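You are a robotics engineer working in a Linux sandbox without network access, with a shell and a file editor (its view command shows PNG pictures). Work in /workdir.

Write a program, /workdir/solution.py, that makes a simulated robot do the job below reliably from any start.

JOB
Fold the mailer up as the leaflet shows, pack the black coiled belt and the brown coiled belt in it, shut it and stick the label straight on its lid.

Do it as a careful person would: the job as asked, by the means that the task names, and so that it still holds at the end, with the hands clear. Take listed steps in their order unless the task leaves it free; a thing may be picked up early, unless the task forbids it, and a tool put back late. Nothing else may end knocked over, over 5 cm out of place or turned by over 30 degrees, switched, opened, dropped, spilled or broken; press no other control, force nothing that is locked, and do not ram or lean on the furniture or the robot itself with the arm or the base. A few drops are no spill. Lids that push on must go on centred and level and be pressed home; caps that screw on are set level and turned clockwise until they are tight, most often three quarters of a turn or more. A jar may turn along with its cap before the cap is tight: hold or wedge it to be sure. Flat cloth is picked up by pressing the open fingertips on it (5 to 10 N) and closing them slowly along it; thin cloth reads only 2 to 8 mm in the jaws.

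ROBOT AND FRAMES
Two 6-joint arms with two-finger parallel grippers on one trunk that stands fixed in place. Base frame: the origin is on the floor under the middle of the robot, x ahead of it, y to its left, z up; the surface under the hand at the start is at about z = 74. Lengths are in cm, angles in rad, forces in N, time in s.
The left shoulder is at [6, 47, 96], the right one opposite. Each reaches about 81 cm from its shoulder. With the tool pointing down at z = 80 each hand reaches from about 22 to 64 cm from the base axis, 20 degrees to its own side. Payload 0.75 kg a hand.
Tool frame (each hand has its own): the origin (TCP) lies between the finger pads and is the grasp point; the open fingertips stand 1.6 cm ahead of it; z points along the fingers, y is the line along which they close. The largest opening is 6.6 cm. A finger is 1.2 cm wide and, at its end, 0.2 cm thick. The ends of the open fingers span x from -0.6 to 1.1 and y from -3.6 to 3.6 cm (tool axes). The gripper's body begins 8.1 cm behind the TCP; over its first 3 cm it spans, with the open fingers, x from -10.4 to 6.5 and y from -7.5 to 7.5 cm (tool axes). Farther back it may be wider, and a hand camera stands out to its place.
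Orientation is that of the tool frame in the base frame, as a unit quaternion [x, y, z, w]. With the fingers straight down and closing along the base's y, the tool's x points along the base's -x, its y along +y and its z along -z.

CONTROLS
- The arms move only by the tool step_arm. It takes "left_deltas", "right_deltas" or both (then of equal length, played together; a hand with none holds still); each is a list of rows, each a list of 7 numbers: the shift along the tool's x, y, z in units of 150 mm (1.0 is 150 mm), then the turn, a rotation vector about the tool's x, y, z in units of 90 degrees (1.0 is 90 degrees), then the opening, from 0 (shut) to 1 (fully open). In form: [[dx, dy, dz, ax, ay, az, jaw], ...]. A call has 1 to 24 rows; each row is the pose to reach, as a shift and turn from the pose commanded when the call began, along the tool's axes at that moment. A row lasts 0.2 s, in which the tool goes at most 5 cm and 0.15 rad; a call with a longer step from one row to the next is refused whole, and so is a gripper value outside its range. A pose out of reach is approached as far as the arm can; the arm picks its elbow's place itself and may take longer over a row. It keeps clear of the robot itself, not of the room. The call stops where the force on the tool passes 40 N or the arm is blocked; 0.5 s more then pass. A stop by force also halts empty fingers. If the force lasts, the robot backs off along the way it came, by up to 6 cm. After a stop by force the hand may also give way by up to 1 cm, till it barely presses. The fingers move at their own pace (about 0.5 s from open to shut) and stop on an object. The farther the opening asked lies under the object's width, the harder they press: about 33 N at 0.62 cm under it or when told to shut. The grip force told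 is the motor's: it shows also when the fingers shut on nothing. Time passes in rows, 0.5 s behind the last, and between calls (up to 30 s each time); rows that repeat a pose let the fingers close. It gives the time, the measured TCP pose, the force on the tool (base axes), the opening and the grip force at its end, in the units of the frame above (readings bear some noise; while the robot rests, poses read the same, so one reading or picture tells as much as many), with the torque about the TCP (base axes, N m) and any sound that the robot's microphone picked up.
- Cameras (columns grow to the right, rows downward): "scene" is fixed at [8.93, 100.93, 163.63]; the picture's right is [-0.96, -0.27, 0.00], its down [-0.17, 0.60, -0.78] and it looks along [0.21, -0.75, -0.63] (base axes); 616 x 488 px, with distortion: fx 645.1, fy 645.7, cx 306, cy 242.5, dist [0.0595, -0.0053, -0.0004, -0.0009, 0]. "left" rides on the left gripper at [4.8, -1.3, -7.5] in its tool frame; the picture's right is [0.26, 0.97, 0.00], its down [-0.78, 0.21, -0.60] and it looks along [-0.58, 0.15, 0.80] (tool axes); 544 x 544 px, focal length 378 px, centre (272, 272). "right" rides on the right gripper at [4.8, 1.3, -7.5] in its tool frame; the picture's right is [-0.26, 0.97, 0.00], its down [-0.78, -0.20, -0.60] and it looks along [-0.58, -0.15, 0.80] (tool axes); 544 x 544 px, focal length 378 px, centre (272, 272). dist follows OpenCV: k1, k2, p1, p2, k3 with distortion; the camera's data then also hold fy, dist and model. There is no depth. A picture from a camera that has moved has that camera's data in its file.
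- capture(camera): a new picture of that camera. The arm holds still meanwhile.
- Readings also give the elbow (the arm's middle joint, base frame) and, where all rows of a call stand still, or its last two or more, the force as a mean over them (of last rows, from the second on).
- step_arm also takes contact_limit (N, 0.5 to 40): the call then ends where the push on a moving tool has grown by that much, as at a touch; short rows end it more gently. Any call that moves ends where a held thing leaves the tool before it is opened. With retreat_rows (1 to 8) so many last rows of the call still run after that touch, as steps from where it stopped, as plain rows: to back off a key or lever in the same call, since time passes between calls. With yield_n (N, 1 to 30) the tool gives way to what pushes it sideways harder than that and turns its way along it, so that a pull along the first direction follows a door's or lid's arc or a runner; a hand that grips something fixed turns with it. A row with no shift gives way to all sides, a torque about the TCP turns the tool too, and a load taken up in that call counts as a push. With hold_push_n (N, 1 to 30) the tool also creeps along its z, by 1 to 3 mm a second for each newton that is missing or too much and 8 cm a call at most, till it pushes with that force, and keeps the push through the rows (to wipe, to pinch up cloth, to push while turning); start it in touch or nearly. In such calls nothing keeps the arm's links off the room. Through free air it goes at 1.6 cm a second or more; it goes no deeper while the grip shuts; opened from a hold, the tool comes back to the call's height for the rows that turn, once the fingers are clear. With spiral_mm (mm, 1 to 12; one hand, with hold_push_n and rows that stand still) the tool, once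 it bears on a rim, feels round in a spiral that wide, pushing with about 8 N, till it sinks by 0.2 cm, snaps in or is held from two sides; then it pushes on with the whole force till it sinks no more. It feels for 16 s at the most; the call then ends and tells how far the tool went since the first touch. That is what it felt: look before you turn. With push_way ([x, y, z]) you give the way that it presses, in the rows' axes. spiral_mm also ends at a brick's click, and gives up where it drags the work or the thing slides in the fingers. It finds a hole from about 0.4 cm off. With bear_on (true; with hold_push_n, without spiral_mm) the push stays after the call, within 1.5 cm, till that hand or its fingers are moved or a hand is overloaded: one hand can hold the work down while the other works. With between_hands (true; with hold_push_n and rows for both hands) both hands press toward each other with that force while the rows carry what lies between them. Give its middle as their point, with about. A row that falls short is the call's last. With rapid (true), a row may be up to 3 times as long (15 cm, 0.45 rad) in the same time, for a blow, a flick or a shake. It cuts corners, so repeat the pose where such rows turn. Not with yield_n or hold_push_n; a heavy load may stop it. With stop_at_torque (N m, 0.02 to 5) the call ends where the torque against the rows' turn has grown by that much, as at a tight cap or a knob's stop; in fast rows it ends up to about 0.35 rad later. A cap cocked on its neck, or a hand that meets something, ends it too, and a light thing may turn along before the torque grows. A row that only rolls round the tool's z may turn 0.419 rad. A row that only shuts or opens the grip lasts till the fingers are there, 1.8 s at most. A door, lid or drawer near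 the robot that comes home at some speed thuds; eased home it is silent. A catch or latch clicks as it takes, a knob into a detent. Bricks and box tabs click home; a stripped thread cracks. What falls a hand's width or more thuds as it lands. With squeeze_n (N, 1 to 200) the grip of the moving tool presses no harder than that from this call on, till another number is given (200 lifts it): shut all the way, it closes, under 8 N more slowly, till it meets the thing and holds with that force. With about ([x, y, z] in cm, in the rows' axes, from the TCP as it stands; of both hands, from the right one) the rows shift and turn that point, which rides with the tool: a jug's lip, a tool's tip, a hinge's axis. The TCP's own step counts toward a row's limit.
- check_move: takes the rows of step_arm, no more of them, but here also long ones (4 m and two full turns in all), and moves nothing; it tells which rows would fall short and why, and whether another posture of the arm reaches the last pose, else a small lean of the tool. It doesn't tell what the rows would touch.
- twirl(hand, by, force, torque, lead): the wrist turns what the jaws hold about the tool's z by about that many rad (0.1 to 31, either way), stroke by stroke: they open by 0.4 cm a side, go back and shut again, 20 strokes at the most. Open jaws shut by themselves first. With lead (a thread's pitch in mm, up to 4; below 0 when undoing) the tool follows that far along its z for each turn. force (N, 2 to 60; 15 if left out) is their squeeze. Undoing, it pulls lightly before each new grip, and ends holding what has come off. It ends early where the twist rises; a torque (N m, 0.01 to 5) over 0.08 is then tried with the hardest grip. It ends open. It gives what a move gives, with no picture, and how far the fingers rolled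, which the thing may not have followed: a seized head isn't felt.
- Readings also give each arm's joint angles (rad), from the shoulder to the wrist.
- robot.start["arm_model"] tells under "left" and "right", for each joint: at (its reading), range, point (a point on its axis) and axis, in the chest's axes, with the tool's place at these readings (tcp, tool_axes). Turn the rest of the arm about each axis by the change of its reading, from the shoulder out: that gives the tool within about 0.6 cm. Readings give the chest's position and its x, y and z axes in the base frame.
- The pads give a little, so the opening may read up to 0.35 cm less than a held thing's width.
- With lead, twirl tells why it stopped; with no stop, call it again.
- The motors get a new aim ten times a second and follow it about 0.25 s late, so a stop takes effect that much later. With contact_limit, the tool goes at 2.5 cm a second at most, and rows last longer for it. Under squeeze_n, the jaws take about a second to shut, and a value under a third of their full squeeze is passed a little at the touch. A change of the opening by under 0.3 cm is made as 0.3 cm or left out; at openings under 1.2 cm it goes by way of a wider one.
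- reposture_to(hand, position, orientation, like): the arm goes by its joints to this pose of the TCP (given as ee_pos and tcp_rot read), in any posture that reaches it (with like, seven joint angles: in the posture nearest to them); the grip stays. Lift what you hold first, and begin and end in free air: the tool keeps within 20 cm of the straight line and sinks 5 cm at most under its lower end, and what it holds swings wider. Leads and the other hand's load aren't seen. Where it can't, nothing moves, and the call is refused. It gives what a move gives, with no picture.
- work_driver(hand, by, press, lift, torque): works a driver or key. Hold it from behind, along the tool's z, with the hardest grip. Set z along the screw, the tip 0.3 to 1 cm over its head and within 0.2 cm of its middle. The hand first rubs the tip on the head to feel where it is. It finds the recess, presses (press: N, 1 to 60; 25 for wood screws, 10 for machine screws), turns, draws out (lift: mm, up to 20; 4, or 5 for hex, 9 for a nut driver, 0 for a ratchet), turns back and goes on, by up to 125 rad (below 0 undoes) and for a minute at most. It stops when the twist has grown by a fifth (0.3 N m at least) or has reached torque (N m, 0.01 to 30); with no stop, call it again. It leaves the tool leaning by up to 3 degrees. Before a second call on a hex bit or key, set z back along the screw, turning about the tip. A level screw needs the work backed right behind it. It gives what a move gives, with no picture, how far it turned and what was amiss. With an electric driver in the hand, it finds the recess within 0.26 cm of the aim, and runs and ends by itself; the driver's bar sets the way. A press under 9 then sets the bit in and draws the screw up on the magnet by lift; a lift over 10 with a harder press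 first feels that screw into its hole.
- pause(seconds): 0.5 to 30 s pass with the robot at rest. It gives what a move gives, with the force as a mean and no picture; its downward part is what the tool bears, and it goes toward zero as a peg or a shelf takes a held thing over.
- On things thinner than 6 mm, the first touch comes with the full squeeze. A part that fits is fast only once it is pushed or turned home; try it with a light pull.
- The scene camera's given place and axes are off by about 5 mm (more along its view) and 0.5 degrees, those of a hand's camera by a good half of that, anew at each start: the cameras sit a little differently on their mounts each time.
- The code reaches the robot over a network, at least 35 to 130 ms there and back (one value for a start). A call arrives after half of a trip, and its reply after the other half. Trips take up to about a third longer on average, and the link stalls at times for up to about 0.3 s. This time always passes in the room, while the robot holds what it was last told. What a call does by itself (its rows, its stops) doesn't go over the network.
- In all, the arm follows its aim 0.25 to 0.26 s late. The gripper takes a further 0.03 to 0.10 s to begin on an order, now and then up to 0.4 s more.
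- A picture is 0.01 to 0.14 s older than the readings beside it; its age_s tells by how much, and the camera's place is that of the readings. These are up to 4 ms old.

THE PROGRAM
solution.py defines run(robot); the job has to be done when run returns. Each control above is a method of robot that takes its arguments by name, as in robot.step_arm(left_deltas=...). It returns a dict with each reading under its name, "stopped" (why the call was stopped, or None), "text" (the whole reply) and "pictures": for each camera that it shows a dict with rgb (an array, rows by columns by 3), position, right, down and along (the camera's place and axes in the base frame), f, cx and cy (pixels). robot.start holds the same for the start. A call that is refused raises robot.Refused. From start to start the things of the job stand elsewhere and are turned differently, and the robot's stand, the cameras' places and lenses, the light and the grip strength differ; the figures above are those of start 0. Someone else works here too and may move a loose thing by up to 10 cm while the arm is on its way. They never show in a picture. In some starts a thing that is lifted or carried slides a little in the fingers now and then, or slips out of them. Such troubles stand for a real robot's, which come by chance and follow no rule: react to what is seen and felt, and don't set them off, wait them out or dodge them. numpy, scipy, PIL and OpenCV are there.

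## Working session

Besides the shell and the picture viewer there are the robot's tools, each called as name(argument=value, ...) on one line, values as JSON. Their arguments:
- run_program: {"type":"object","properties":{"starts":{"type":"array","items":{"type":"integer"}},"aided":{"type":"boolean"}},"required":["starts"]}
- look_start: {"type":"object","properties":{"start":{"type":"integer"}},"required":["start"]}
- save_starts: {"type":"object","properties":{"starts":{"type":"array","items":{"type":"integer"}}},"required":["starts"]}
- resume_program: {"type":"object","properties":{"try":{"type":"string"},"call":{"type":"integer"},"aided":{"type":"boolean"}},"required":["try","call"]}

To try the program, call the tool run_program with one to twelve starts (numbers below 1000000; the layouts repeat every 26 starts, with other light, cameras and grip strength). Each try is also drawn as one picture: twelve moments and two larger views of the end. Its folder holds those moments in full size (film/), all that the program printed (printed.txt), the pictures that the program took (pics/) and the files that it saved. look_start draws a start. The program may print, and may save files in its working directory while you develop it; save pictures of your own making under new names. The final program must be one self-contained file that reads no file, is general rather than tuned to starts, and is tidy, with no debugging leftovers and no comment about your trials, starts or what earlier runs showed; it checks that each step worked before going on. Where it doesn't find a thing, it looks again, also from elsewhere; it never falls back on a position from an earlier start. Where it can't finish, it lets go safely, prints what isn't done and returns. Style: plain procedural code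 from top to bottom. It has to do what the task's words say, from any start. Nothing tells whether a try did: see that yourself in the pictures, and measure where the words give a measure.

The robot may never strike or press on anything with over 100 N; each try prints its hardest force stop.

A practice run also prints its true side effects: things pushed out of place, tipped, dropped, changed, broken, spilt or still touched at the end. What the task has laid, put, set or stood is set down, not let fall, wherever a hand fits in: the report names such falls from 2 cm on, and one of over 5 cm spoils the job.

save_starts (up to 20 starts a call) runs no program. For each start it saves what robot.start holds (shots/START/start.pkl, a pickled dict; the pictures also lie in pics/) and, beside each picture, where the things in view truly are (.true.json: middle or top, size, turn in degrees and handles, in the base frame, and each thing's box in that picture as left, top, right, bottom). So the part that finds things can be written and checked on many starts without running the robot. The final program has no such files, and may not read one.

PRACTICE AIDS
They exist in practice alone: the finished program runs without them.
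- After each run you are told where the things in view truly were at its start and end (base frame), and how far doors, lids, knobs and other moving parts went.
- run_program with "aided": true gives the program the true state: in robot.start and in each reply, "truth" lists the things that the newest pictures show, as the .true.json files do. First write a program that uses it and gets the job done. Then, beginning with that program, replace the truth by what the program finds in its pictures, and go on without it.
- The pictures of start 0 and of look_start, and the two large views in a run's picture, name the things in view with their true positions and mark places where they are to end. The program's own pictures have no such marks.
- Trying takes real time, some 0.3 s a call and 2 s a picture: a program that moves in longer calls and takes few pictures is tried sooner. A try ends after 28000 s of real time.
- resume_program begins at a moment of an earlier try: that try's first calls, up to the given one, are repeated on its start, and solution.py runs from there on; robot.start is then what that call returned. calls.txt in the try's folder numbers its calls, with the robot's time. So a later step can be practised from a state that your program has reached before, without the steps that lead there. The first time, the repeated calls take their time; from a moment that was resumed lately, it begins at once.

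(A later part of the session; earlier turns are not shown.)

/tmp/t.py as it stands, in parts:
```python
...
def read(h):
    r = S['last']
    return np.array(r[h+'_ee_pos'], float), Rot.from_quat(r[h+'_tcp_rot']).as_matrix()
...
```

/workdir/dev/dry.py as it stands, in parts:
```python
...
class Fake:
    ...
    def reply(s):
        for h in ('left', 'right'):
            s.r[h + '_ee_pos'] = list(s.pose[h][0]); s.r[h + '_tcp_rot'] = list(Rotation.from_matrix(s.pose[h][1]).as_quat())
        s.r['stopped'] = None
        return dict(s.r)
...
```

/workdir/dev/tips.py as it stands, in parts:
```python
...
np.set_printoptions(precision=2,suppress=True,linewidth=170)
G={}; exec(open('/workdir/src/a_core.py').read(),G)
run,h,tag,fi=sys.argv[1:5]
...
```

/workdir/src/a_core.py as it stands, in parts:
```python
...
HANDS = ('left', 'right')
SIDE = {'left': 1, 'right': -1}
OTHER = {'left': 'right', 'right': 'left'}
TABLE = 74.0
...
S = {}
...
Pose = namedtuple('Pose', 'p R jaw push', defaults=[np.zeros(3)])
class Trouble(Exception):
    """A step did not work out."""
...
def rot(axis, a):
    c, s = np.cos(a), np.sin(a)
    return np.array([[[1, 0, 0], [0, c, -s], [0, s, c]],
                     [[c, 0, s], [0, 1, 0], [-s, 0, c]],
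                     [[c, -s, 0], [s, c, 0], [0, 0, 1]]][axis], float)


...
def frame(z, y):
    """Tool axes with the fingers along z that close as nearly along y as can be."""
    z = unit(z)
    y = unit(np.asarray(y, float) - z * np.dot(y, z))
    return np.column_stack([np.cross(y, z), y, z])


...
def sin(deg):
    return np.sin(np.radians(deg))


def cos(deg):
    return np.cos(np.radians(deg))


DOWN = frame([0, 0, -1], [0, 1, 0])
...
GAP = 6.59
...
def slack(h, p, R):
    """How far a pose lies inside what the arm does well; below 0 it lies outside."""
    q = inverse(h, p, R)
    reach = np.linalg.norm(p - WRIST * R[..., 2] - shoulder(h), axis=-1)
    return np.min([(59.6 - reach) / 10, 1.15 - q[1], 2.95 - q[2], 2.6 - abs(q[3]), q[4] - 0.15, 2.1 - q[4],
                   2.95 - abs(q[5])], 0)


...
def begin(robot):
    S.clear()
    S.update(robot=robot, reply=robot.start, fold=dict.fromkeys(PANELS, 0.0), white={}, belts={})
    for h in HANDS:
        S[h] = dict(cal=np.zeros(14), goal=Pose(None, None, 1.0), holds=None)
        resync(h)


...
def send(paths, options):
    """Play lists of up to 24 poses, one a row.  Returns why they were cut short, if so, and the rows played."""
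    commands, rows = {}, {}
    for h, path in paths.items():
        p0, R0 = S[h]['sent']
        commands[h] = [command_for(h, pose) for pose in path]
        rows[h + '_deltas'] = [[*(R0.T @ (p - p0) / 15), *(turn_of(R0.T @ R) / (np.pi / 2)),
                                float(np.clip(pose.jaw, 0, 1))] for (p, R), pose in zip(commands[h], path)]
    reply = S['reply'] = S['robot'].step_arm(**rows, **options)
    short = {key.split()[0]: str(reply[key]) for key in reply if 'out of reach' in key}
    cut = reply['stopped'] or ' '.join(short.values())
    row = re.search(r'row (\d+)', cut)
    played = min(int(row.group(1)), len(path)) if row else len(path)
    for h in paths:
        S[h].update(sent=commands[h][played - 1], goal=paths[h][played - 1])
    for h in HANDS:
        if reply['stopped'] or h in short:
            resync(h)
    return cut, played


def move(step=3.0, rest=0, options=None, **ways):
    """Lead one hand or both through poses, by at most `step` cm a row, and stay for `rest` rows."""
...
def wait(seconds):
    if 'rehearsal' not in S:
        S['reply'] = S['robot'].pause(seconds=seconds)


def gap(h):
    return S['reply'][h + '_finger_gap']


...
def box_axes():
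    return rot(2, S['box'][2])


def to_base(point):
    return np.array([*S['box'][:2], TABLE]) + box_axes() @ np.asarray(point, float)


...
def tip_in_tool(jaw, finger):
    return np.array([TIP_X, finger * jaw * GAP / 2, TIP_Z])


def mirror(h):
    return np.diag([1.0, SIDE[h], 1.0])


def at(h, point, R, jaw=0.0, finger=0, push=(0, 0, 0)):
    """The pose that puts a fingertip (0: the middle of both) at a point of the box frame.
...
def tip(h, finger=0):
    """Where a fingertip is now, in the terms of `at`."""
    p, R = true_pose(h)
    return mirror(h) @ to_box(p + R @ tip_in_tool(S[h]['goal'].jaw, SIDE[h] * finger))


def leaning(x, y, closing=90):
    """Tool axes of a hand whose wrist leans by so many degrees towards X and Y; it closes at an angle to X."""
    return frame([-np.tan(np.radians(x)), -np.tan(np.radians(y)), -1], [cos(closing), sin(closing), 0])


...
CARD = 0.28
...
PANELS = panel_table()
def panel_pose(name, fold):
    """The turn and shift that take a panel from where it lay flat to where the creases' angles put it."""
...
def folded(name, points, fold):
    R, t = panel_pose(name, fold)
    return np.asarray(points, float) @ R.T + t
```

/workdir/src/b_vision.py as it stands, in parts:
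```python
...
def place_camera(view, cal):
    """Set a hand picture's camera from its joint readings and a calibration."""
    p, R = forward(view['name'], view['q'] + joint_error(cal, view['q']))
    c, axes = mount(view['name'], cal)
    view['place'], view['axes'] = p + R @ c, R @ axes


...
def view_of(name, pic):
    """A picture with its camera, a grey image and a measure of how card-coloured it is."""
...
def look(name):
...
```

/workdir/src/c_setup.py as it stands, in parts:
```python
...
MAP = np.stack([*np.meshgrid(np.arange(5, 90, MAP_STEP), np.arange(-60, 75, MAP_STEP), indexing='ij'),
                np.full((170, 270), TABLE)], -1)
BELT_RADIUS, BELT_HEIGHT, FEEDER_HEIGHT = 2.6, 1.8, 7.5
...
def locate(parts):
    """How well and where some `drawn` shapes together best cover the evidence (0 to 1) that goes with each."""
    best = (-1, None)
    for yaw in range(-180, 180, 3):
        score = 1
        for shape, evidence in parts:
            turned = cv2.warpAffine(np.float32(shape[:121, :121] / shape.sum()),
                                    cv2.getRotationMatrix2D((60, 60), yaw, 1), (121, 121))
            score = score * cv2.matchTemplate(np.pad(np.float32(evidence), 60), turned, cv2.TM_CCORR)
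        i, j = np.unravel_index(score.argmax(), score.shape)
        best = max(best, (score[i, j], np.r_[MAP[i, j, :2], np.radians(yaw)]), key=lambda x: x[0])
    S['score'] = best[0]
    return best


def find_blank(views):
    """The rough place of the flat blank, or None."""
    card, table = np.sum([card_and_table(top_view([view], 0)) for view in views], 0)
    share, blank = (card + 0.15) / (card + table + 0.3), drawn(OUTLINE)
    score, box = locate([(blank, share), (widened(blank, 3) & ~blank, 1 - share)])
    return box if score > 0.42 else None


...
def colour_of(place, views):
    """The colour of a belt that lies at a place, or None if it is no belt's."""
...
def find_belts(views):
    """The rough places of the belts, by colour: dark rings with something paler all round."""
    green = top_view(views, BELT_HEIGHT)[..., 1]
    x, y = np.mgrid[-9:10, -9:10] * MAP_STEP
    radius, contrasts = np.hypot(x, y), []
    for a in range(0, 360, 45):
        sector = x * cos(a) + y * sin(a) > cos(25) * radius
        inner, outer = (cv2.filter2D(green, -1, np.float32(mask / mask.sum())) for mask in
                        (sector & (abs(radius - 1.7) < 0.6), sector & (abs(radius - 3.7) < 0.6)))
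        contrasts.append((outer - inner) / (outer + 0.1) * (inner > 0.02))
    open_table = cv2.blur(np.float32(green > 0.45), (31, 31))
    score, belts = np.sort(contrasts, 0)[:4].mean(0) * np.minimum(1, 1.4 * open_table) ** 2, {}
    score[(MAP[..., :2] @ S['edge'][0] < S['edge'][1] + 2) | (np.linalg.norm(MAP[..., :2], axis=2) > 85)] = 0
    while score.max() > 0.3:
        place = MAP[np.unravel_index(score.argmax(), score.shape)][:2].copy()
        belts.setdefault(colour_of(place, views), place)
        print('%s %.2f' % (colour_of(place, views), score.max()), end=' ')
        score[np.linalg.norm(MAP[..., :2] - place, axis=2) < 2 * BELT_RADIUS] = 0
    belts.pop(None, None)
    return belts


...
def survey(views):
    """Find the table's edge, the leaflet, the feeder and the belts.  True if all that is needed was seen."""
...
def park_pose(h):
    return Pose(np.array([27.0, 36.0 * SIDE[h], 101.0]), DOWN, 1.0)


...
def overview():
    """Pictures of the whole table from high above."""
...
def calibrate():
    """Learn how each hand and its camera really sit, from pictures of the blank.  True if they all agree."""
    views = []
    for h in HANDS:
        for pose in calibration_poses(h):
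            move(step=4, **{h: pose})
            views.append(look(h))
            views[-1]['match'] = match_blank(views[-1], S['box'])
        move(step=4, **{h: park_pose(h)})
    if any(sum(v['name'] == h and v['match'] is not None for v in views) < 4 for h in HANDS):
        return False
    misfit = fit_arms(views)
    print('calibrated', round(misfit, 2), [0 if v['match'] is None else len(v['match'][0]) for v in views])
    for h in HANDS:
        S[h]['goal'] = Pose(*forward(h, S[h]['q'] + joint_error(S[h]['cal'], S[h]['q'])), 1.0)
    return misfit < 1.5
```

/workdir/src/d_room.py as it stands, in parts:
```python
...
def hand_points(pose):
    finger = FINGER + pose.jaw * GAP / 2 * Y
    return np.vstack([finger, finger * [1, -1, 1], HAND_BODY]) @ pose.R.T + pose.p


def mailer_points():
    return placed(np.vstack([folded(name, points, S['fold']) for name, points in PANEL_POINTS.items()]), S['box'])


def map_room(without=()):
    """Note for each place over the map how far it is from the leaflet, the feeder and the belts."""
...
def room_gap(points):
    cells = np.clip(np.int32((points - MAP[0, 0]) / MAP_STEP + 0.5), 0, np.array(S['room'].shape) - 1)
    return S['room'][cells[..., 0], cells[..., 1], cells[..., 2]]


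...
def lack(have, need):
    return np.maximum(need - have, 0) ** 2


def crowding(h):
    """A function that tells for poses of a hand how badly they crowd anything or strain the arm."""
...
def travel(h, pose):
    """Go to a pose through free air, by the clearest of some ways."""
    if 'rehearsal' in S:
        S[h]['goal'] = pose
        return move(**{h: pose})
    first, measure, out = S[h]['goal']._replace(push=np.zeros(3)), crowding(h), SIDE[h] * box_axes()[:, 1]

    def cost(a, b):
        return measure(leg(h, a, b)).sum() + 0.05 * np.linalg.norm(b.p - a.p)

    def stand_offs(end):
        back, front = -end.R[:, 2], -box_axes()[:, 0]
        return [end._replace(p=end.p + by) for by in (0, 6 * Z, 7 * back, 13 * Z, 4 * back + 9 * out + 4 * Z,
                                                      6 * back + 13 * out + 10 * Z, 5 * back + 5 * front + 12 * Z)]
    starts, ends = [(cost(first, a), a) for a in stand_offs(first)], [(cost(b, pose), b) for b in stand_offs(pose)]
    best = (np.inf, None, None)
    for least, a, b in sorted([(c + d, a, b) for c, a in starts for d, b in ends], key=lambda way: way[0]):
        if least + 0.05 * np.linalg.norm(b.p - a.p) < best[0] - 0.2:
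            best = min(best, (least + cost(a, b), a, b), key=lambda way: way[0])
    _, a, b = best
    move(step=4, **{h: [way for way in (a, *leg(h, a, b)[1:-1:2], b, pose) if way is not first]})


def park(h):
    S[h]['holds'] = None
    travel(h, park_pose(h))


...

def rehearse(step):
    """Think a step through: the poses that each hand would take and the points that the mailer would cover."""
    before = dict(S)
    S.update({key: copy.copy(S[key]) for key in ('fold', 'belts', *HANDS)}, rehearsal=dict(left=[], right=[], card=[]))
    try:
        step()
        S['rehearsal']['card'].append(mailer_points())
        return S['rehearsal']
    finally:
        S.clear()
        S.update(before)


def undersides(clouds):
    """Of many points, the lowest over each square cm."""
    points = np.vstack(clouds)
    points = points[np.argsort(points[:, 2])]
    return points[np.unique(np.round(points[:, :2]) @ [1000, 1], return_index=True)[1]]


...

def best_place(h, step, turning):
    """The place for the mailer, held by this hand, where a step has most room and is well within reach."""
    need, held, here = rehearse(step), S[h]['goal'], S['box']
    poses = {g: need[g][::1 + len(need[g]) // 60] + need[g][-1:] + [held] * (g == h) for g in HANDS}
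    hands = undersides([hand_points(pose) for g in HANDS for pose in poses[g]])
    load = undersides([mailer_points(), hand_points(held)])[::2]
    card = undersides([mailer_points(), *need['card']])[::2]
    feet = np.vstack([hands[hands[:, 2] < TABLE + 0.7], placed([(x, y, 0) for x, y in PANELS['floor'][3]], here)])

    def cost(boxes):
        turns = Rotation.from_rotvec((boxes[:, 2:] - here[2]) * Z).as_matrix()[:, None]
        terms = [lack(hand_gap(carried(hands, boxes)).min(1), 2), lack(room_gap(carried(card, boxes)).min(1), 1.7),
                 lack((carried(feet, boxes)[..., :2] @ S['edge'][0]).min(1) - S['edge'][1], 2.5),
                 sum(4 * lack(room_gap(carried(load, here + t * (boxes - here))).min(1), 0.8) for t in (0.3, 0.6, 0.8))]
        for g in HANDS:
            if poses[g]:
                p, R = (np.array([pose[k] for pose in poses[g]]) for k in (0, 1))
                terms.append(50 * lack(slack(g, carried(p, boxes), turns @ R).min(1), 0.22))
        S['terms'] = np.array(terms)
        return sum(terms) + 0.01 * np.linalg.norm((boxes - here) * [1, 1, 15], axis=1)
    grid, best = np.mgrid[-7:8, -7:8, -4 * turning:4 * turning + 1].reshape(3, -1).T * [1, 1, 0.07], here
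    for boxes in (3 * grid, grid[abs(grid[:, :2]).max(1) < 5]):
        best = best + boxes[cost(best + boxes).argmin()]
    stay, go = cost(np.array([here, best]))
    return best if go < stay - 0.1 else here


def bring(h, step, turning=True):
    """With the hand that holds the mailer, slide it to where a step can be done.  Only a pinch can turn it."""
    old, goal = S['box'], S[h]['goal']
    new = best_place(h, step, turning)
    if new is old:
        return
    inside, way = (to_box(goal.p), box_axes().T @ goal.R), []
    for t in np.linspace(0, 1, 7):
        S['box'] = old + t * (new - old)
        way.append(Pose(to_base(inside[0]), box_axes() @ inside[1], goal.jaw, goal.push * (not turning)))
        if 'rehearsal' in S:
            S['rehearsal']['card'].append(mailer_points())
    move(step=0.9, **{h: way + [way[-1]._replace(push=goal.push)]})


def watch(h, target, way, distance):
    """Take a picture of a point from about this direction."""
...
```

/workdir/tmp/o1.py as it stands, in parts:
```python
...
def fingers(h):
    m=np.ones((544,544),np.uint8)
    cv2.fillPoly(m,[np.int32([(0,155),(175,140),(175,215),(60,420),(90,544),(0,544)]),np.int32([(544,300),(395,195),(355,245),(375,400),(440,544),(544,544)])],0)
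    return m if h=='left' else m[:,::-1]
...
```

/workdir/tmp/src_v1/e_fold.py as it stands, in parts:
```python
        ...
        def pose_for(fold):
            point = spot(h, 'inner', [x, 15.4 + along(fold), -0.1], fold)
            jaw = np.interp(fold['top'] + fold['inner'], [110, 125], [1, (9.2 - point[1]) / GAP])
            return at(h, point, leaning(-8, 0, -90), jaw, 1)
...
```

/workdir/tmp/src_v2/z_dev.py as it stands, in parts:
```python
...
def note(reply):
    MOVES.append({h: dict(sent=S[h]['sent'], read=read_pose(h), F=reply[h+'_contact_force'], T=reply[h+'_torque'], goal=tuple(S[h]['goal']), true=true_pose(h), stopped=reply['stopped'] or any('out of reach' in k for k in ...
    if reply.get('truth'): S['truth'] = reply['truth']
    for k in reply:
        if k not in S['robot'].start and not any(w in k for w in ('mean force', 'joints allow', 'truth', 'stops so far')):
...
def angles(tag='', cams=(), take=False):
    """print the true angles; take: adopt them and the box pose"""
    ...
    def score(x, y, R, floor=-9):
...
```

```bash
cd /workdir && python3 - <<'E'
s=open('/workdir/src/d_room.py').read()
s=s.replace('''def rehearse(step):
    """Think a step through: the poses that each hand would take and the points that the mailer would cover."""
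    before = dict(S)
    S.update({key: copy.copy(S[key]) for key in ('fold', 'belts', *HANDS)}, rehearsal=dict(left=[], right=[], card=[]))
    try:
        step()
''','''def rehearse(steps, sliding=False):
    """Think steps through: the poses that each hand would take and the points that the mailer would cover."""
    before = dict(S)
    S.update({key: copy.copy(S[key]) for key in ('fold', 'belts', 'locked', *HANDS)},
             rehearsal=dict(left=[], right=[], card=[], sliding=sliding))
    try:
        for step, *args in steps:
            step(*args)
''')
s=s.replace('''def best_place(h, step, turning):
    """The place for the mailer, held by this hand, where a step has most room and is well within reach."""
    need, held, here = rehearse(step), S[h]['goal'], S['box']
''','''def best_place(h, steps, turning):
    """The place for the mailer, held by this hand, where some steps have most room and are well within reach."""
    need, held, here = rehearse(steps), S[h]['goal'], S['box']
''')
s=s.replace('''def bring(h, step, turning=True):
    """With the hand that holds the mailer, slide it to where a step can be done.  Only a pinch can turn it."""
    old, goal = S['box'], S[h]['goal']
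    new = best_place(h, step, turning)
    if new is old:
        return
''','''def bring(h, *steps):
    """With the hand that holds the mailer, slide it to where some steps can be done.  True if it had to move.

    A pinch can also turn it, a pressing fingertip can't.
    """
    if not S[h]['holds'] or 'rehearsal' in S and not S['rehearsal']['sliding']:
        return False
    old, goal, turning = S['box'], S[h]['goal'], S[h]['holds'] == 'pinch'
    new = best_place(h, steps, turning)
    if new is old:
        return False
''')
s=s.replace("way + [way[-1]._replace(push=goal.push)]})\n","way + [way[-1]._replace(push=goal.push)]})\n    return True\n")
s=s.replace("def park(h):\n    S[h]['holds'] = None\n    travel(h, park_pose(h))\n","def park(h):\n    travel(h, park_pose(h))\n")
s=s.replace("""        S[h]['goal'] = pose
        return move(**{h: pose})
""","""        S[h]['goal'] = pose
        return S['rehearsal'][h].append(pose)
""")
s=s.replace("""def park(h):
    travel(h, park_pose(h))
""","""def park(h):
    if 'rehearsal' not in S:
        travel(h, park_pose(h))
""")
open('/workdir/src/d_room.py','w').write(s)
s=open('/workdir/src/a_core.py').read()
s=s.replace("white={}, belts={})","white={}, belts={}, locked=set(),\n             clicks=0, effort=0)")
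s=s.replace("    short = {key.split()[0]","    S['clicks'] += 'click' in str(reply.get('heard'))\n    short = {key.split()[0]")
open('/workdir/src/a_core.py','w').write(s)
E
cat > src/e_track.py <<'E'
# ---------------------------------------------------------------- following the mailer

def track(views):
    pass


def observe(h):
    """Look at the mailer with a free hand and bring its place and its creases' angles up to date."""
    if 'rehearsal' not in S:
        middle = to_base([1, 3 * SIDE[h], 4])
        track([watch(h, middle, box_axes() @ mirror(h) @ way, 31) for way in ([-0.42, 0.2, 0.88], [-0.12, 0.74, 0.66])])


E
cat > src/f_hold.py <<'E'
# ---------------------------------------------------------------- holding the mailer

def raised(pose, by):
    return pose._replace(p=pose.p + by * Z, push=np.zeros(3))


def drawn_back(pose, by):
    return pose._replace(p=pose.p - by * pose.R[:, 2], push=np.zeros(3))


def touch_down(h, point, R, jaw, finger=0):
    """Set a fingertip on the surface at a point; returns the height at which it reads there."""
    level = np.array(point, float) + (0.48 * abs(R[2, 0]) + 0.28 * abs(R[2, 1])) * Z
    travel(h, at(h, level + 3 * Z, R, jaw, finger))
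    move(**{h: at(h, level + 1.2 * Z, R, jaw, finger)})
    move(step=0.4, **{h: at(h, level - 0.35 * Z, R, jaw, finger)})
    return tip(h, finger)[2]


def hold(h, point, R, force):
    """Press the mailer on the table with the shut fingers."""
    level = touch_down(h, point, R, 0.0)
    move(**{h: at(h, [*point[:2], level], R, push=-force * Z)})
    S[h]['holds'] = 'press'


def lift_off(h, height=3.0):
    goal, S[h]['holds'] = S[h]['goal'], None
    move(**{h: [raised(goal, 0), raised(goal, 1), raised(goal, height)]})


def pinch(h, pose, jaw, run):
    """Come along the fingers to a pose, with them so far open, and shut them."""
    travel(h, drawn_back(pose._replace(jaw=jaw), run))
    move(step=1.2, rest=2, **{h: [pose._replace(jaw=jaw), pose]})
    S[h]['holds'] = 'pinch'


def let_go(h, jaw, run=5):
    goal, S[h]['holds'] = drawn_back(S[h]['goal'], 0), None
    move(**{h: [goal, goal._replace(jaw=jaw), goal._replace(jaw=jaw), drawn_back(goal._replace(jaw=jaw), run)]})


def grip_side_wall(h):
    """Hold the mailer by a finished side wall."""
    if S[h]['holds'] != 'pinch':
        pinch(h, at(h, [-0.5, 8.48, 4.5], leaning(-42, 0)), 0.5, 6)
        move(**{h: S[h]['goal']._replace(push=-20 * Z)})


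def release(h):
    if S[h]['holds'] == 'pinch':
        let_go(h, 0.5, 6)
    elif S[h]['holds']:
        lift_off(h)


# ---------------------------------------------------------------- bending panels

def own(h, name):
    """A panel's full name; of a pair, the one on this hand's side is meant."""
    return name if name in PANELS else h + ' ' + name


def angle(h, name):
    return S['fold'][own(h, name)]


def bent(h, fold):
    return {**S['fold'], **{own(h, name): a for name, a in fold.items()}}


def expect(h, fold):
    S['fold'] = bent(h, fold)


def spot(h, name, point, fold):
    """Where a point of the flat blank is at these crease angles, in the terms of `at`."""
    return mirror(h) @ folded(own(h, name), mirror(h) @ point, bent(h, fold))


def axes(h, name, fold):
    """How a panel is turned at these crease angles, in the terms of `at`."""
    return mirror(h) @ panel_pose(own(h, name), bent(h, fold))[0] @ mirror(h)


def bend(h, folds, pose_for, step=1.5):
    """Move the hand as `pose_for` says while the creases go through these angles."""
    way, last = [], {name: angle(h, name) for fold in folds for name in fold}
    for fold in folds:
        stages = [{name: a + u * (fold.get(name, a) - a) for name, a in last.items()} for u in np.arange(1, 7) / 6]
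        way, last = way + [pose_for(stage) for stage in stages], stages[-1]
    expect(h, last)
    move(step=step, **{h: way})


def pinched(h, name, point, R):
    """For `bend`: the shut hand keeps its place and its axes on a panel."""
    return lambda fold: at(h, spot(h, name, point, fold), axes(h, name, fold) @ R)


def pitched(out, pitch, finger, side=0):
    """Tool axes that close along `out` and lean that way, with the given finger as the outer one."""
    along = out * sin(pitch) + Z * cos(pitch)
    return frame(-along * cos(side) - np.cross(Z, out) * sin(side), finger * (out * cos(pitch) - Z * sin(pitch)))


def pry(h, foot, out, reach, finger, top, force):
    """Bend a flat panel up to an angle with a fingertip that presses on its edge, so that it stays a little raised.

    `foot` lies under the crease, and the edge lies `reach` from it along `out`.
    """
    foot, R = np.array([*foot, 0.0]), pitched(out, 9, finger)
    foot = foot + touch_down(h, foot + (reach + 0.8) * out, R, 0.7, finger) * Z

    def radial(a):
        return cos(a) * out + sin(a) * Z

    def on_arc(a, r, push=(0, 0, 0)):
        return at(h, foot + r * radial(a), R, 0.7, finger, push)

    def radius():
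        d = tip(h, finger) - foot
        return np.hypot(d[2], d @ out)
    move(step=0.3, **{h: [on_arc(0, reach - 0.1, -f * out - 10 * Z) for f in (force / 2, force)]})
    edge = radius()
    for a in np.linspace(0, top, int(top / 11) + 1)[1:]:
        push = 3 * radial(a + 90) - force * np.interp(a, [32, 80], [1, 0.5]) * radial(a)
        move(step=0.5, **{h: on_arc(a, edge - 0.1, push)})
        if radius() < edge - 0.7:
            break
    note('pry', edge - reach, a, radius() - edge)
    move(step=1, **{h: [on_arc(a, edge + 0.3), on_arc(a, edge + 1.3), on_arc(35, reach + 2.5)]})


def scoop(h, foot, out, reach, finger, pitch, depth, side=0):
    """Run the outer finger under a lifted edge and raise the panel till it lies on the pad."""
    foot, R = np.array([*foot, 0.0]), pitched(out, pitch, finger, side)
    level = touch_down(h, foot + (reach + 0.8) * out, R, 1.0, finger)
    along = sin(pitch) * out + cos(pitch) * Z
    way = [at(h, foot + (reach - 0.3) * out + level * Z, R, 1.0, finger, -3 * Z)]
    for a in np.linspace(0, 90 - pitch, 7)[1:]:
        edge = foot + reach * (cos(a) * out + sin(a) * Z) + CARD / 2 * Z
        under = min(depth, (edge[2] - level) / cos(pitch))
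        way.append(at(h, edge - under * along - 0.4 * (1 - a / (90 - pitch)) * out, R, 1.0, finger))
    move(step=0.6, **{h: way})


def do(h, step, done, *later):
    """Unless it is done already: make room for a step (and for later ones), do it, and see that it has worked."""
    if done():
        return
    if bring(OTHER[h], (step, h), *later):
        observe(h)
    step(h)
    observe(h)
    if not done():
        raise Trouble(step.__name__.replace('_', ' ') + ' did not work')


E
cat > src/g_fold.py <<'E'
# ---------------------------------------------------------------- the long walls

def ear_grip(h, x, slant):
    return pinched(h, 'back ear', [x, 10.05, CARD / 2], frame([-sin(slant), -cos(slant), 0], -Z))


def pick_up_back_wall(h):
    """Get the flat back ear between the fingers and lift the wall by it."""
    if angle(h, 'back ear') < 8:
        pry(h, [7.6, 8.48], Y, 4.57, 1, 45, 12 + 2 * S['effort'])
    scoop(h, [7.4, 8.48], Y, 4.57, 1, 35, 3.0, side=-35)
    expect(h, {'back ear': 55})
    move(step=1.2, rest=2, **{h: ear_grip(h, 7.4, 35)({})})
    S[h]['holds'] = 'pinch'
    release(OTHER[h])
    park(OTHER[h])
    bend(h, [{'back': 45, 'back ear': 30}, {'back': 75, 'back ear': 10}], ear_grip(h, 7.4, 35))


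def crease_back_wall(h):
    """Bend the wall so far that it stays half up, which leaves room for a hand over the floor."""
    bend(h, [{'back': 106, 'back ear': 5}], ear_grip(h, 7.4, 35))
    wait(10)
    bend(h, [{'back': 66, 'back ear': 15}], ear_grip(h, 7.4, 35))
    let_go(h, 0.6)
    expect(h, {'back': 56})


def raise_back_wall(h):
    hold(OTHER[h], [7.6, 3, CARD], leaning(-5, 35), 28)
    bring(OTHER[h], (pick_up_back_wall, h))
    observe(h)
    pick_up_back_wall(h)
    bring(h, (crease_back_wall, h), (stand_front_wall, h), (overfold_back_wall, h))
    crease_back_wall(h)
    observe(h)


def pry_front_wall(h):
    pry(h, [-5.15, -2.6], -X, 5.85, -1, 66, 15 + 2 * S['effort'])
    expect(h, {'front': 25})


def overfold_front_wall(h):
    """Push the wall far past upright, so that it springs back to upright."""
    R, rest = pitched(-X, 20, -1), angle(h, 'front')

    def pushing(fold, force=1):
        a = fold['front']
        point = spot(h, 'front', [-5.15 - np.interp(a, [8, 30, 60], [5.6, 5.0, 4.5]), 2.5, -0.1], fold)
        return at(h, point, R, 0.5, -1, force * a / 25 * axes(h, 'front', fold)[:, 2])
    if rest < 40:
        level = touch_down(h, [-11.9, 2.5, 0], R, 0.5, -1)
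        move(step=0.4, **{h: at(h, [-10.8, 2.5, level], R, 0.5, -1, -3 * Z)})
    else:
        travel(h, drawn_back(pushing({'front': rest - 20}), 3))
    expect(h, {'front': 8 if rest < 40 else rest - 20})
    bend(h, [{'front': a} for a in (30, 60, 90, 146 + 4 * S['effort']) if a > rest - 20], pushing, step=0.8)
    wait(10)
    bend(h, [{'front': 100}, {'front': 74}], lambda fold: pushing(fold, 0))
    expect(h, {'front': 86})
    lift_off(h, 4)


def stand_front_wall(h):
    hold(OTHER[h], [3.5, 7, CARD], leaning(0, 38, 40), 28)
    do(h, pry_front_wall, lambda: angle(h, 'front') > 7, (overfold_front_wall, h))
    do(h, overfold_front_wall, lambda: angle(h, 'front') > 77)
    release(OTHER[h])
    park(OTHER[h])


def overfold_back_wall(h):
    grip = ear_grip(h, 8.4, 30)

    def overfold():
        bend(h, [{'back': 90, 'back ear': -12}, {'back': 150 + 3 * S['effort'], 'back ear': -60}], grip)
        wait(10)
        bend(h, [{'back': 88, 'back ear': -15}], grip)

    def leave():
        let_go(h, 0.3)
        expect(h, {'back': 82, 'back ear': -12})
    pinch(h, grip({}), 0.45, 5.5)
    bring(h, (overfold,))
    overfold()
    if 'rehearsal' not in S or S['rehearsal']['sliding']:
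        bring(h, (leave,), (build_side, h), (grip_side_wall, h))
    leave()
    observe(h)


# ---------------------------------------------------------------- the side walls

def fold_ear(h, wall):
    name, out = wall + ' ear', 1 if wall == 'back' else -1

    def pushing(fold):
        a = fold[name]
        point = [out * np.interp(a, [30, 120], [6.3, 7.0]), np.interp(a, [0, 90], [12.1, 11.8]), -0.6]
        R = leaning(np.interp(a, [60, 120], [-4, -17 * out]), 48, 35)
        return at(h, spot(h, name, point, fold) + np.clip(a / 150, 0, 0.5) * Z, R)
    start = {name: angle(h, name) - 18}
    travel(h, drawn_back(pushing(start), 5))
    move(**{h: pushing(start)})
    expect(h, start)
    bend(h, [{name: 60}, {name: 160 + 3 * S['effort']}], pushing, step=1)
    wait(8)
    bend(h, [{name: 72}], pushing)
    expect(h, {name: 88})
    let_go(h, 0.0)


def fold_ears(h):
    for wall in ('back', 'front'):
        if angle(h, wall + ' ear') < 76:
            fold_ear(h, wall)


def right_front_wall(h):
    def pushing(fold):
        return at(h, spot(h, 'front', [-8.6, 7.2, -0.5], fold), leaning(-12, 50, 35))
    start = {'front': angle(h, 'front') - 14}
    travel(h, drawn_back(pushing(start), 5))
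    move(**{h: pushing(start)})
    expect(h, start)
    bend(h, [{'front': 97}], pushing, step=0.6)
    bend(h, [{'front': 70}], pushing)
    expect(h, {'front': 86})
    let_go(h, 0.0, 8)


def right_back_wall(h):
    def pushing(fold, aside=0):
        return at(h, spot(h, 'wing', [17.5, 10.3 + aside, -0.5], fold), leaning(15, 35, 105))
    start = {'back': angle(h, 'back') - 9}
    travel(h, pushing(start, 5))
    move(**{h: pushing(start)})
    expect(h, start)
    bend(h, [{'back': 94, 'lid': 10}], pushing, step=0.8)
    bend(h, [{'back': 76, 'lid': 0}], pushing)
    move(**{h: pushing({}, 6)})
    expect(h, {'back': 84})


def lift_side_wall(h):
    """Pry the flat side flap up by its end and lift it so that its creases stay bent."""
    def lifting(fold):
        d = np.interp(fold['outer'] + fold['top'], [40, 100], [3.4, 1.4])
        return at(h, spot(h, 'inner', [-2.2, 15.4 + d, -0.1], fold), pitched(Y, 40, 1, fold['outer'] / 7), 1.0, 1,
                  np.interp(fold['top'], [10, 30], [0, 5]) * axes(h, 'inner', fold)[:, 2])
    if spot(h, 'inner', [0, 20.8, 0], {})[2] < 0.8:
        pry(h, [-2.2, 15.4], Y, 5.4, 1, 50, 12 + 2 * S['effort'])
    scoop(h, [-2.2, 15.4], Y, 5.4, 1, 40, 2.0)
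    expect(h, {'outer': 0, 'top': 0, 'inner': 50})
    bend(h, [{'outer': 40, 'top': 8, 'inner': 20}, {'outer': 90, 'top': 15, 'inner': 22}, {'top': 45, 'inner': 28},
             {'top': 88, 'inner': 30}], lifting, step=1)
    wait(5)
    bend(h, [{'outer': 85, 'top': 50, 'inner': 15}, {'outer': 35, 'top': 40, 'inner': 10}], lifting)
    let_go(h, 1.0, 7)
    expect(h, {'outer': 50, 'top': 45, 'inner': 12})


def roll_side_wall(h):
    """Roll the flap over the ears with one finger, squeeze the double wall and draw it down till its tab clicks."""
    R, clicks = leaning(-8, 0, -90), S['clicks']

    def rolling(fold):
        facing = fold['outer'] + fold['top'] + fold['inner']
        point = spot(h, 'inner', [-1, 15.4 + np.interp(facing, [140, 215], [2.6, 3.9]), -0.1], fold)
        return at(h, point, R, np.interp(facing, [200, 215], [1, (9.2 - point[1]) / GAP]), 1)
    first = {'outer': angle(h, 'outer') - 12, 'top': angle(h, 'top'), 'inner': angle(h, 'inner')}
    travel(h, rolling(first)._replace(p=rolling(first).p + 1.5 * SIDE[h] * box_axes()[:, 1]))
    expect(h, first)
    bend(h, [{'outer': 92, 'top': 65, 'inner': 22}, {'outer': 91, 'top': 86, 'inner': 40},
             {'outer': 90, 'inner': 76}], rolling, step=1)
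    move(step=0.5, rest=2, **{h: at(h, [-1, 8.48, 3.0], R)})
    move(rest=4, options=dict(squeeze_n=9), **{h: at(h, [-1, 8.48, 3.0], R)})
    move(step=0.25, **{h: [at(h, [-1, 8.48, z], R, push=-10 * Z) for z in (2.8, 2.0)]})
    move(options=dict(squeeze_n=200), **{h: at(h, [-1, 8.48, 2.0], R, 0.4)})
    expect(h, {'top': 90, 'inner': 90})
    let_go(h, 0.4, 7)
    if S['clicks'] > clicks:
        S['locked'].add(h)


def press_side_wall(h):
    R, clicks = leaning(-8, 0, -45), S['clicks']
    travel(h, at(h, [-1, 8.35, 9], R))
    move(step=0.5, **{h: [at(h, [-1, 8.35, 6.3], R), at(h, [-1, 8.35, 6.2], R, push=-(26 + 3 * S['effort']) * Z)]})
    lift_off(h)
    if S['clicks'] > clicks or S['effort'] > 1 or 'rehearsal' in S:
        S['locked'].add(h)


def side_stands(h):
    return angle(h, 'outer') > 80 and angle(h, 'top') + angle(h, 'inner') > 165


def build_side(h):
    other = OTHER[h]
    if other in S['locked']:
        grip_side_wall(other)
    else:
        hold(other, [-0.8, 7, CARD], leaning(-10, 42, 103), 28)
    observe(h)
    if not side_stands(h):
        do(h, fold_ears, lambda: min(angle(h, 'front ear'), angle(h, 'back ear')) > 75)
        do(h, right_front_wall, lambda: angle(h, 'front') > 81 or other in S['locked'])
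        do(h, right_back_wall, lambda: angle(h, 'back') > 80 or other in S['locked'])
        do(h, lift_side_wall, lambda: angle(h, 'outer') > 25 and angle(h, 'top') > 20)
        do(h, roll_side_wall, lambda: side_stands(h))
    do(h, press_side_wall, lambda: h in S['locked'] and side_stands(h))
    if other not in S['locked']:
        release(other)


# ---------------------------------------------------------------- the lid's flaps

def fold_tuck_flap(h):
    """Bend the flap so that it rests short of square and will spring against the front wall."""
    grip = pinched(h, 'tuck', [23.2, 4.9, CARD / 2], frame([-sin(20), -cos(20), 0], Z))
    pinch(h, grip({}), 0.6, 5.5)
    bend(h, [{'tuck': 60, 'lid': -8}, {'tuck': 120 + 5 * S['effort'], 'lid': -15}], grip)
    wait(5)
    bend(h, [{'tuck': 70, 'lid': -5}], grip)
    let_go(h, 0.4, 6)


def fold_wing(h):
    def pushing(fold):
        a = fold['wing']
        point = [15.6, np.interp(a, [40, 100], [11.8, 11.4]), np.interp(a, [0, 40, 130], [-0.6, 0, -0.5])]
        lid = angle(h, 'lid') + 6 * cos(a) * np.clip(a / 30, 0, 1)
        return at(h, spot(h, 'wing', point, {**fold, 'lid': lid}), leaning(np.interp(a, [30, 130], [5, -22]), 55, 35),
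                  push=np.interp(a, [0, 30], [0, 3]) * axes(h, 'wing', fold)[:, 2])
    start = {'wing': angle(h, 'wing') - 20}
    travel(h, drawn_back(pushing(start), 4))
    move(**{h: pushing(start)})
    expect(h, start)
    bend(h, [{'wing': 60}, {'wing': 165 + 3 * S['effort']}], pushing, step=1)
    wait(8)
    bend(h, [{'wing': 70}], pushing)
    expect(h, {'wing': 96})
    let_go(h, 0.0)


def fold_lid_flaps(h):
    release(h)
    grip_side_wall(OTHER[h])
    observe(h)
    do(h, fold_tuck_flap, lambda: angle(h, 'tuck') > 52)
    do(h, fold_wing, lambda: angle(h, 'wing') > 86, (grip_side_wall, h))


E
cat > src/h_pack.py <<'E'
# ---------------------------------------------------------------- the belts

GRASP_LEAN, GRASP_HEIGHT = 25, 0.8


def grasp_pose(place, heading, jaw):
    """The fingers on either side of a belt on the table, the wrist leaning away from the heading."""
    ahead = np.array([cos(heading), sin(heading), 0])
    R = frame(ahead * sin(GRASP_LEAN) - Z * cos(GRASP_LEAN), np.cross(ahead, Z))
    return Pose(np.array([*place, TABLE + GRASP_HEIGHT]) + 0.25 * ahead - R @ tip_in_tool(jaw, 0), R, jaw)


def best_grasp(h, places, buckle=None):
    """The cost and the heading of the best grasp that suits all these places and keeps off the buckle."""
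    measure, choices = crowding(h), []
    for heading in range(-180, 180, 10):
        poses = [raised(grasp_pose(place, heading, 1.0), z) for place in places for z in (2, 6, 12)]
        off_buckle = 0 if buckle is None else 15 * sin(heading - buckle) ** 4 + sin(heading - buckle) ** 2
        ease = lack(min(slack(h, pose.p, pose.R) for pose in poses), 0.4)
        choices.append((measure(poses).sum() + off_buckle + 10 * ease, heading))
    return min(choices)


def measure_belt(view, place):
    return place, None


def sight_belt(h, colour):
    """Find a belt afresh from nearby, else from farther off, else anywhere.  Returns where its buckle points."""
    for distance in (28, 42, None):
        place = np.array([*S['belts'][colour], TABLE + BELT_HEIGHT])
        views = [watch(h, place, np.array([-0.1, 0, 1]), distance)] if distance else overview()
        found = find_belts(views).get(colour)
        if found is not None:
            S['belts'][colour], buckle = measure_belt(views[0], found) if distance == 28 else (found, None)
            if buckle is not None:
                return buckle
            raise Trouble(f'the {colour} belt has moved')
    raise Trouble(f'the {colour} belt is nowhere to be seen')


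def holds_belt(h):
    return 4.5 < gap(h) < 6


def pick_up_belt(h, colour, *later):
    """Take a belt across its round sides; the grasp also has to suit the later places.  Returns its heading."""
    buckle = sight_belt(h, colour)
    map_room(without=[colour])
    heading = best_grasp(h, [S['belts'][colour], *later], buckle)[1]
    travel(h, raised(grasp_pose(S['belts'][colour], heading, 1.0), 7))
    place, buckle = measure_belt(look(h), S['belts'][colour])
    if buckle is None:
        raise Trouble(f'the {colour} belt has moved')
    move(step=1, **{h: [raised(grasp_pose(place, heading, 1.0), z) for z in (3, 0)]})
    move(rest=3, **{h: grasp_pose(place, heading, 0.65)})
    S[h]['holds'] = 'belt'
    if not holds_belt(h):
        raise Trouble(f'missed the {colour} belt')
    move(step=1, **{h: raised(S[h]['goal'], 3.5)})
    return heading


def set_down_belt(h, pose):
    if not holds_belt(h):
        raise Trouble('a belt has slipped from the fingers')
    move(step=0.5, **{h: pose})
    move(rest=2, **{h: pose._replace(jaw=gap(h) / GAP + 0.14)})
    S[h]['holds'] = None


def hand_for(places):
    """The hand that can best carry a belt between these places."""
    return min(HANDS, key=lambda h: best_grasp(h, places)[0] + (h == 'right'))


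def parking_place(colour, busy):
    """The nearest place for a belt that is well reached and well clear of the busy area and of everything else."""
    here, places = S['belts'][colour], MAP[::4, ::4].reshape(-1, 3)
    depth = places[:, :2] @ S['edge'][0] - S['edge'][1]
    costs = (lack(busy.query(places[:, :2])[0], 6.5) + lack(room_gap(places), 7.5) + lack(depth, 8)
             + lack(48, abs(places[:, 1])) + 0.02 * np.linalg.norm(places[:, :2] - here, axis=1)
             + 50 * lack(np.max([slack(h, places + 3 * Z, DOWN) for h in HANDS], 0), 0.3) + lack(places[:, 0], 28))
    return min(places[np.argsort(costs)[:12], :2], key=lambda place: min(best_grasp(h, [here, place])[0] for h in HANDS))


def move_belt(colour, busy):
    map_room(without=[colour])
    place = parking_place(colour, busy)
    h = hand_for([S['belts'][colour], place])
    end = grasp_pose(place, pick_up_belt(h, colour, place), 0.65)
    travel(h, raised(end, 3.5))
    set_down_belt(h, end)
    S['belts'][colour] = place
    lift_off(h, 6)
    map_room()
    park(h)


def busy_area():
    """All that the mailer and the hands will sweep close to the table if the belts to be packed are out of the way."""
    map_room(without=TO_PACK)
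    need = rehearse([(fold_mailer,), (make_room_to_finish,), (shut_mailer,)], sliding=True)
    points = np.vstack([mailer_points(), *need['card'], *(hand_points(pose) for h in HANDS for pose in need[h][::2])])
    map_room()
    return cKDTree(undersides([points[points[:, 2] < TABLE + BELT_HEIGHT + 1.2]])[:, :2])


def packing_pose(h, side):
    """A belt rests on the floor, on the hand's own side (1) or the other; the hand keeps in front of the wings."""
    return at(h, [1.3, 3.1 * side, CARD + GRASP_HEIGHT + 0.3], leaning(-GRASP_LEAN - 1, -9 * side, -90), 0.65)


def lower_into_mailer(h, side):
    pose = packing_pose(h, side)
    travel(h, raised(drawn_back(pose, 6), 3))
    move(step=1, **{h: [drawn_back(pose, 6), drawn_back(pose, 1.5)]})


def pack_belt(colour):
    h = hand_for([S['belts'][colour]])
    side = SIDE[h] * (1 if colour == TO_PACK[0] else -1)
    pick_up_belt(h, colour)
    lower_into_mailer(h, side)
    set_down_belt(h, packing_pose(h, side))
    out = drawn_back(S[h]['goal'], 6)
    move(step=1, **{h: [out, raised(out, 2)]})
    del S['belts'][colour]
    map_room()
    observe(h)
    park(h)


E
cat > src/i_shut.py <<'E'
# ---------------------------------------------------------------- the lid

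LID_TOP = 6.25


def swing_lid(h):
    """One finger pushes the lid from behind while the other steers the tuck flap in behind the front wall."""
    def on_lid(fold, lean, jaw):
        push = np.interp(fold['lid'], [0, 25, 50], [0, 3, 4]) * axes(h, 'lid', fold)[:, 2]
        return at(h, spot(h, 'lid', [19.2, 3.5, -0.05], fold), pitched(X, lean, 1, 18), jaw, 1, push)

    def swinging(fold):
        return on_lid(fold, np.interp(fold['lid'], [10, 45], [0, 12]), 1.0)

    def steering(fold):
        way = spot(h, 'lid', [19.2, 3.5, -0.05], fold) - spot(h, 'tuck', [23.4, 3.5, -0.05], fold)
        return on_lid(fold, -np.degrees(np.arctan2(way[2], way[0])), np.linalg.norm(way) / GAP)

    def pressing(fold):
        return on_lid(fold, np.interp(fold['lid'], [68, 82], [-25, 0]), np.interp(fold['lid'], [68, 82], [0.45, 0.75]))
    start, rest = {'lid': angle(h, 'lid') - 8}, angle(h, 'tuck')
    travel(h, raised(swinging(start), 6))
    move(**{h: swinging(start)})
    expect(h, start)
    bend(h, [{'lid': 25}, {'lid': 51}], swinging, step=0.8)
    peek('swung', h)
    bend(h, [{'lid': 52, 'tuck': rest + 5}, {'lid': 53, 'tuck': 118}], steering, step=0.6)
    peek('bent', h)
    bend(h, [{'lid': 68, 'tuck': 114}], steering, step=0.6)
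    peek('in', h)
    bend(h, [{'lid': 88, 'tuck': 90}], pressing, step=0.8)
    lift_off(h, 4)
    expect(h, {'left wing': 90, 'right wing': 90})


def press_lid(h):
    hold(h, [-3.3, 2, LID_TOP], leaning(10, 30, 0), 15 + 4 * S['effort'])
    expect(h, {'lid': 90})
    lift_off(h)


def shut_mailer():
    h = 'left'
    hold(OTHER[h], [0, 8.1, LID_TOP], leaning(-10, 38, 0), 20)
    observe(h)
    do(h, swing_lid, lambda: angle(h, 'lid') > 68 and angle(h, 'lid') + angle(h, 'tuck') > 172)
    release(OTHER[h])
    do(h, press_lid, lambda: angle(h, 'lid') > 89)


# ---------------------------------------------------------------- the label

LABEL_PLACE = np.array([0.0, -2.2, LID_TOP + 0.05])


def measure_label(view):
    return True


def label_pose(pitch, inward, up, jaw):
    """The fingers above and below the label's free end, leaning so far from upright."""
    u = rot(2, S['label'][2])[:, 0]
    R = pitched(-u, pitch, 1)
    point = np.array([*S['label'][:2], TABLE + FEEDER_HEIGHT + up]) + (inward - 2.75) * u
    return Pose(point - R @ tip_in_tool(jaw, 0), R, jaw)


def peel_label(h):
    """Pinch the label's free end and peel it up, so that it stands straight out of the fingers."""
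    middle = np.array([*S['label'][:2], TABLE + FEEDER_HEIGHT])
    if not measure_label(watch(h, middle, np.array([-0.1, 0, 1]), 24)):
        raise Trouble('the label is not where it was')
    map_room()

    def awkward(pitch):
        poses = [drawn_back(label_pose(pitch, 0, 0.3, 0.55), by) for by in (0, 4)]
        return crowding(h)(poses[1:])[0] + 500 * lack(slack(h, *poses[0][:2]), 0.1) - pitch / 10
    pitch = min(range(30, 61, 5), key=awkward)
    note('pitch', pitch)
    pinch(h, label_pose(pitch, 0, 0.25, 0.0), 0.55, 4)
    S[h]['holds'] = 'label'
    move(step=0.5, **{h: [label_pose(pitch, s * (1 - sin(pitch)), 0.25 + s * cos(pitch), 0.0) for s in (4, 8)]})
    move(step=1, **{h: raised(S[h]['goal'], 4)})


def lay_label(h):
    """Set the label's far end on the lid and lower the rest; the other hand holds it while the fingers slip out."""
    R, far = pitched(-X, 60, -1), mirror(h) @ LABEL_PLACE + 4.1 * X

    def laying(a, up=0, jaw=0, back=0):
        return at(h, far + 6.8 * np.array([-cos(a), 0, sin(a)]) + up * Z - back * X, R, jaw, -1)
    travel(h, laying(30, 2.5))
    peek('hover', h)
    move(step=0.4, **{h: [laying(30, -0.1), laying(20), laying(12), laying(6)]})
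    hold(OTHER[h], LABEL_PLACE + 2.5 * X, leaning(10, 38, 0), 10)
    move(rest=1, **{h: laying(6, 0, 0.25)})
    S[h]['holds'] = None
    move(step=0.4, **{h: [laying(6, 0, 0.25, 1.5), laying(6, 0.8, 0.25, 3.5), laying(6, 3, 0.25, 4.5)]})
    release(OTHER[h])
    park(h)


def press_label(h):
    for x in (3, 0, -3):
        point = mirror(h) @ LABEL_PLACE + x * X
        level = touch_down(h, point, leaning(0, 0), 0.55)
        move(rest=3, **{h: at(h, [*point[:2], level], leaning(0, 0), 0.55, push=-10 * Z)})
        lift_off(h)


def stick_label():
    observe('right')
    peel_label('right')
    lay_label('right')
    press_label('left')
    observe('left')


E
cat > src/y_main.py <<'E'
# ---------------------------------------------------------------- the job

TO_PACK = ('black', 'brown')


def back_off():
    """Let go of the mailer, draw both hands back and look at it afresh."""
    for h in HANDS:
        release(h)
        move(**{h: drawn_back(S[h]['goal'], 3)})
        park(h)
    observe('left')


def ensure(what, done, step, *args):
    """Try a step, harder each time, until it is seen to be done."""
    for S['effort'] in range(4):
        if done():
            return
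        try:
            step(*args)
        except (Trouble, S['robot'].Refused) as trouble:
            print(f'Trying to {what}: {trouble}')
            back_off()
    if not done():
        raise Trouble('could not ' + what)


def get_ready():
    S['box'] = find_blank([view_of(name, pic) for name, pic in S['reply']['pictures'].items()])
    move(step=4, left=park_pose('left'), right=park_pose('right'))
    views = calibrate()
    if not survey(views + overview()):
        raise Trouble('survey')


def clear_belts_away():
    busy = busy_area()
    for colour in sorted(TO_PACK, key=lambda colour: -busy.query(S['belts'][colour])[0]):
        ensure(f'put the {colour} belt aside', lambda: busy.query(S['belts'][colour])[0] > 4.2, move_belt, colour, busy)


def fold_mailer():
    ensure('raise the back wall', lambda: S['fold']['back'] > 35, raise_back_wall, 'left')
    ensure('stand the front wall up', lambda: S['fold']['front'] > 77, stand_front_wall, 'left')
    ensure('stand the back wall up', lambda: S['fold']['back'] > 74, overfold_back_wall, 'left')
    for h in HANDS:
        ensure(f'lock the {h} wall', lambda: h in S['locked'] and side_stands(h), build_side, h)
    for h in HANDS[::-1]:
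        ensure(f'fold the {h} wing', lambda: angle(h, 'tuck') > 52 and angle(h, 'wing') > 86, fold_lid_flaps, h)


def make_room_to_finish():
    grip_side_wall('right')
    bring('right', (release, 'right'), (lower_into_mailer, 'left', 1), (lower_into_mailer, 'left', -1), (shut_mailer,),
          (lay_label, 'right'), (press_label, 'left'))
    release('right')
    park('right')
    observe('left')


def pack_belts():
    for colour in TO_PACK:
        ensure(f'pack the {colour} belt', lambda: colour not in S['belts'], pack_belt, colour)


def shut_lid():
    ensure('shut the lid', lambda: S['fold']['lid'] > 89, shut_mailer)


def run(robot):
    begin(robot)
    for step in (get_ready, clear_belts_away, fold_mailer, make_room_to_finish, pack_belts, shut_lid, stick_label):
        step()
    for h in HANDS:
        park(h)


E
python3 - <<'E'
s=open('/workdir/src/c_setup.py').read()
s=s.replace("""from pictures of the blank.  True if they all agree.\"\"\"""","""from pictures of the blank, which are returned.\"\"\"""")
s=s.replace("        return False\n    misfit","        raise Trouble('too little of the blank is seen')\n    misfit")
s=s.replace("    print('calibrated', round(misfit, 2), [0 if v['match'] is None else len(v['match'][0]) for v in views])\n","    note('calibrated', misfit)\n")
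s=s.replace("    return misfit < 1.5\n","    if misfit > 1.5:\n        raise Trouble('the pictures of the blank do not agree')\n    for view in views:\n        place_camera(view, S[view['name']]['cal'])\n    return views\n")
s=s.replace("        print('%s %.2f' % (colour_of(place, views), score.max()), end=' ')\n","")
s=s.replace("    S['score'] = best[0]\n","")
open('/workdir/src/c_setup.py','w').write(s)
E
```

```text
(no output)
```

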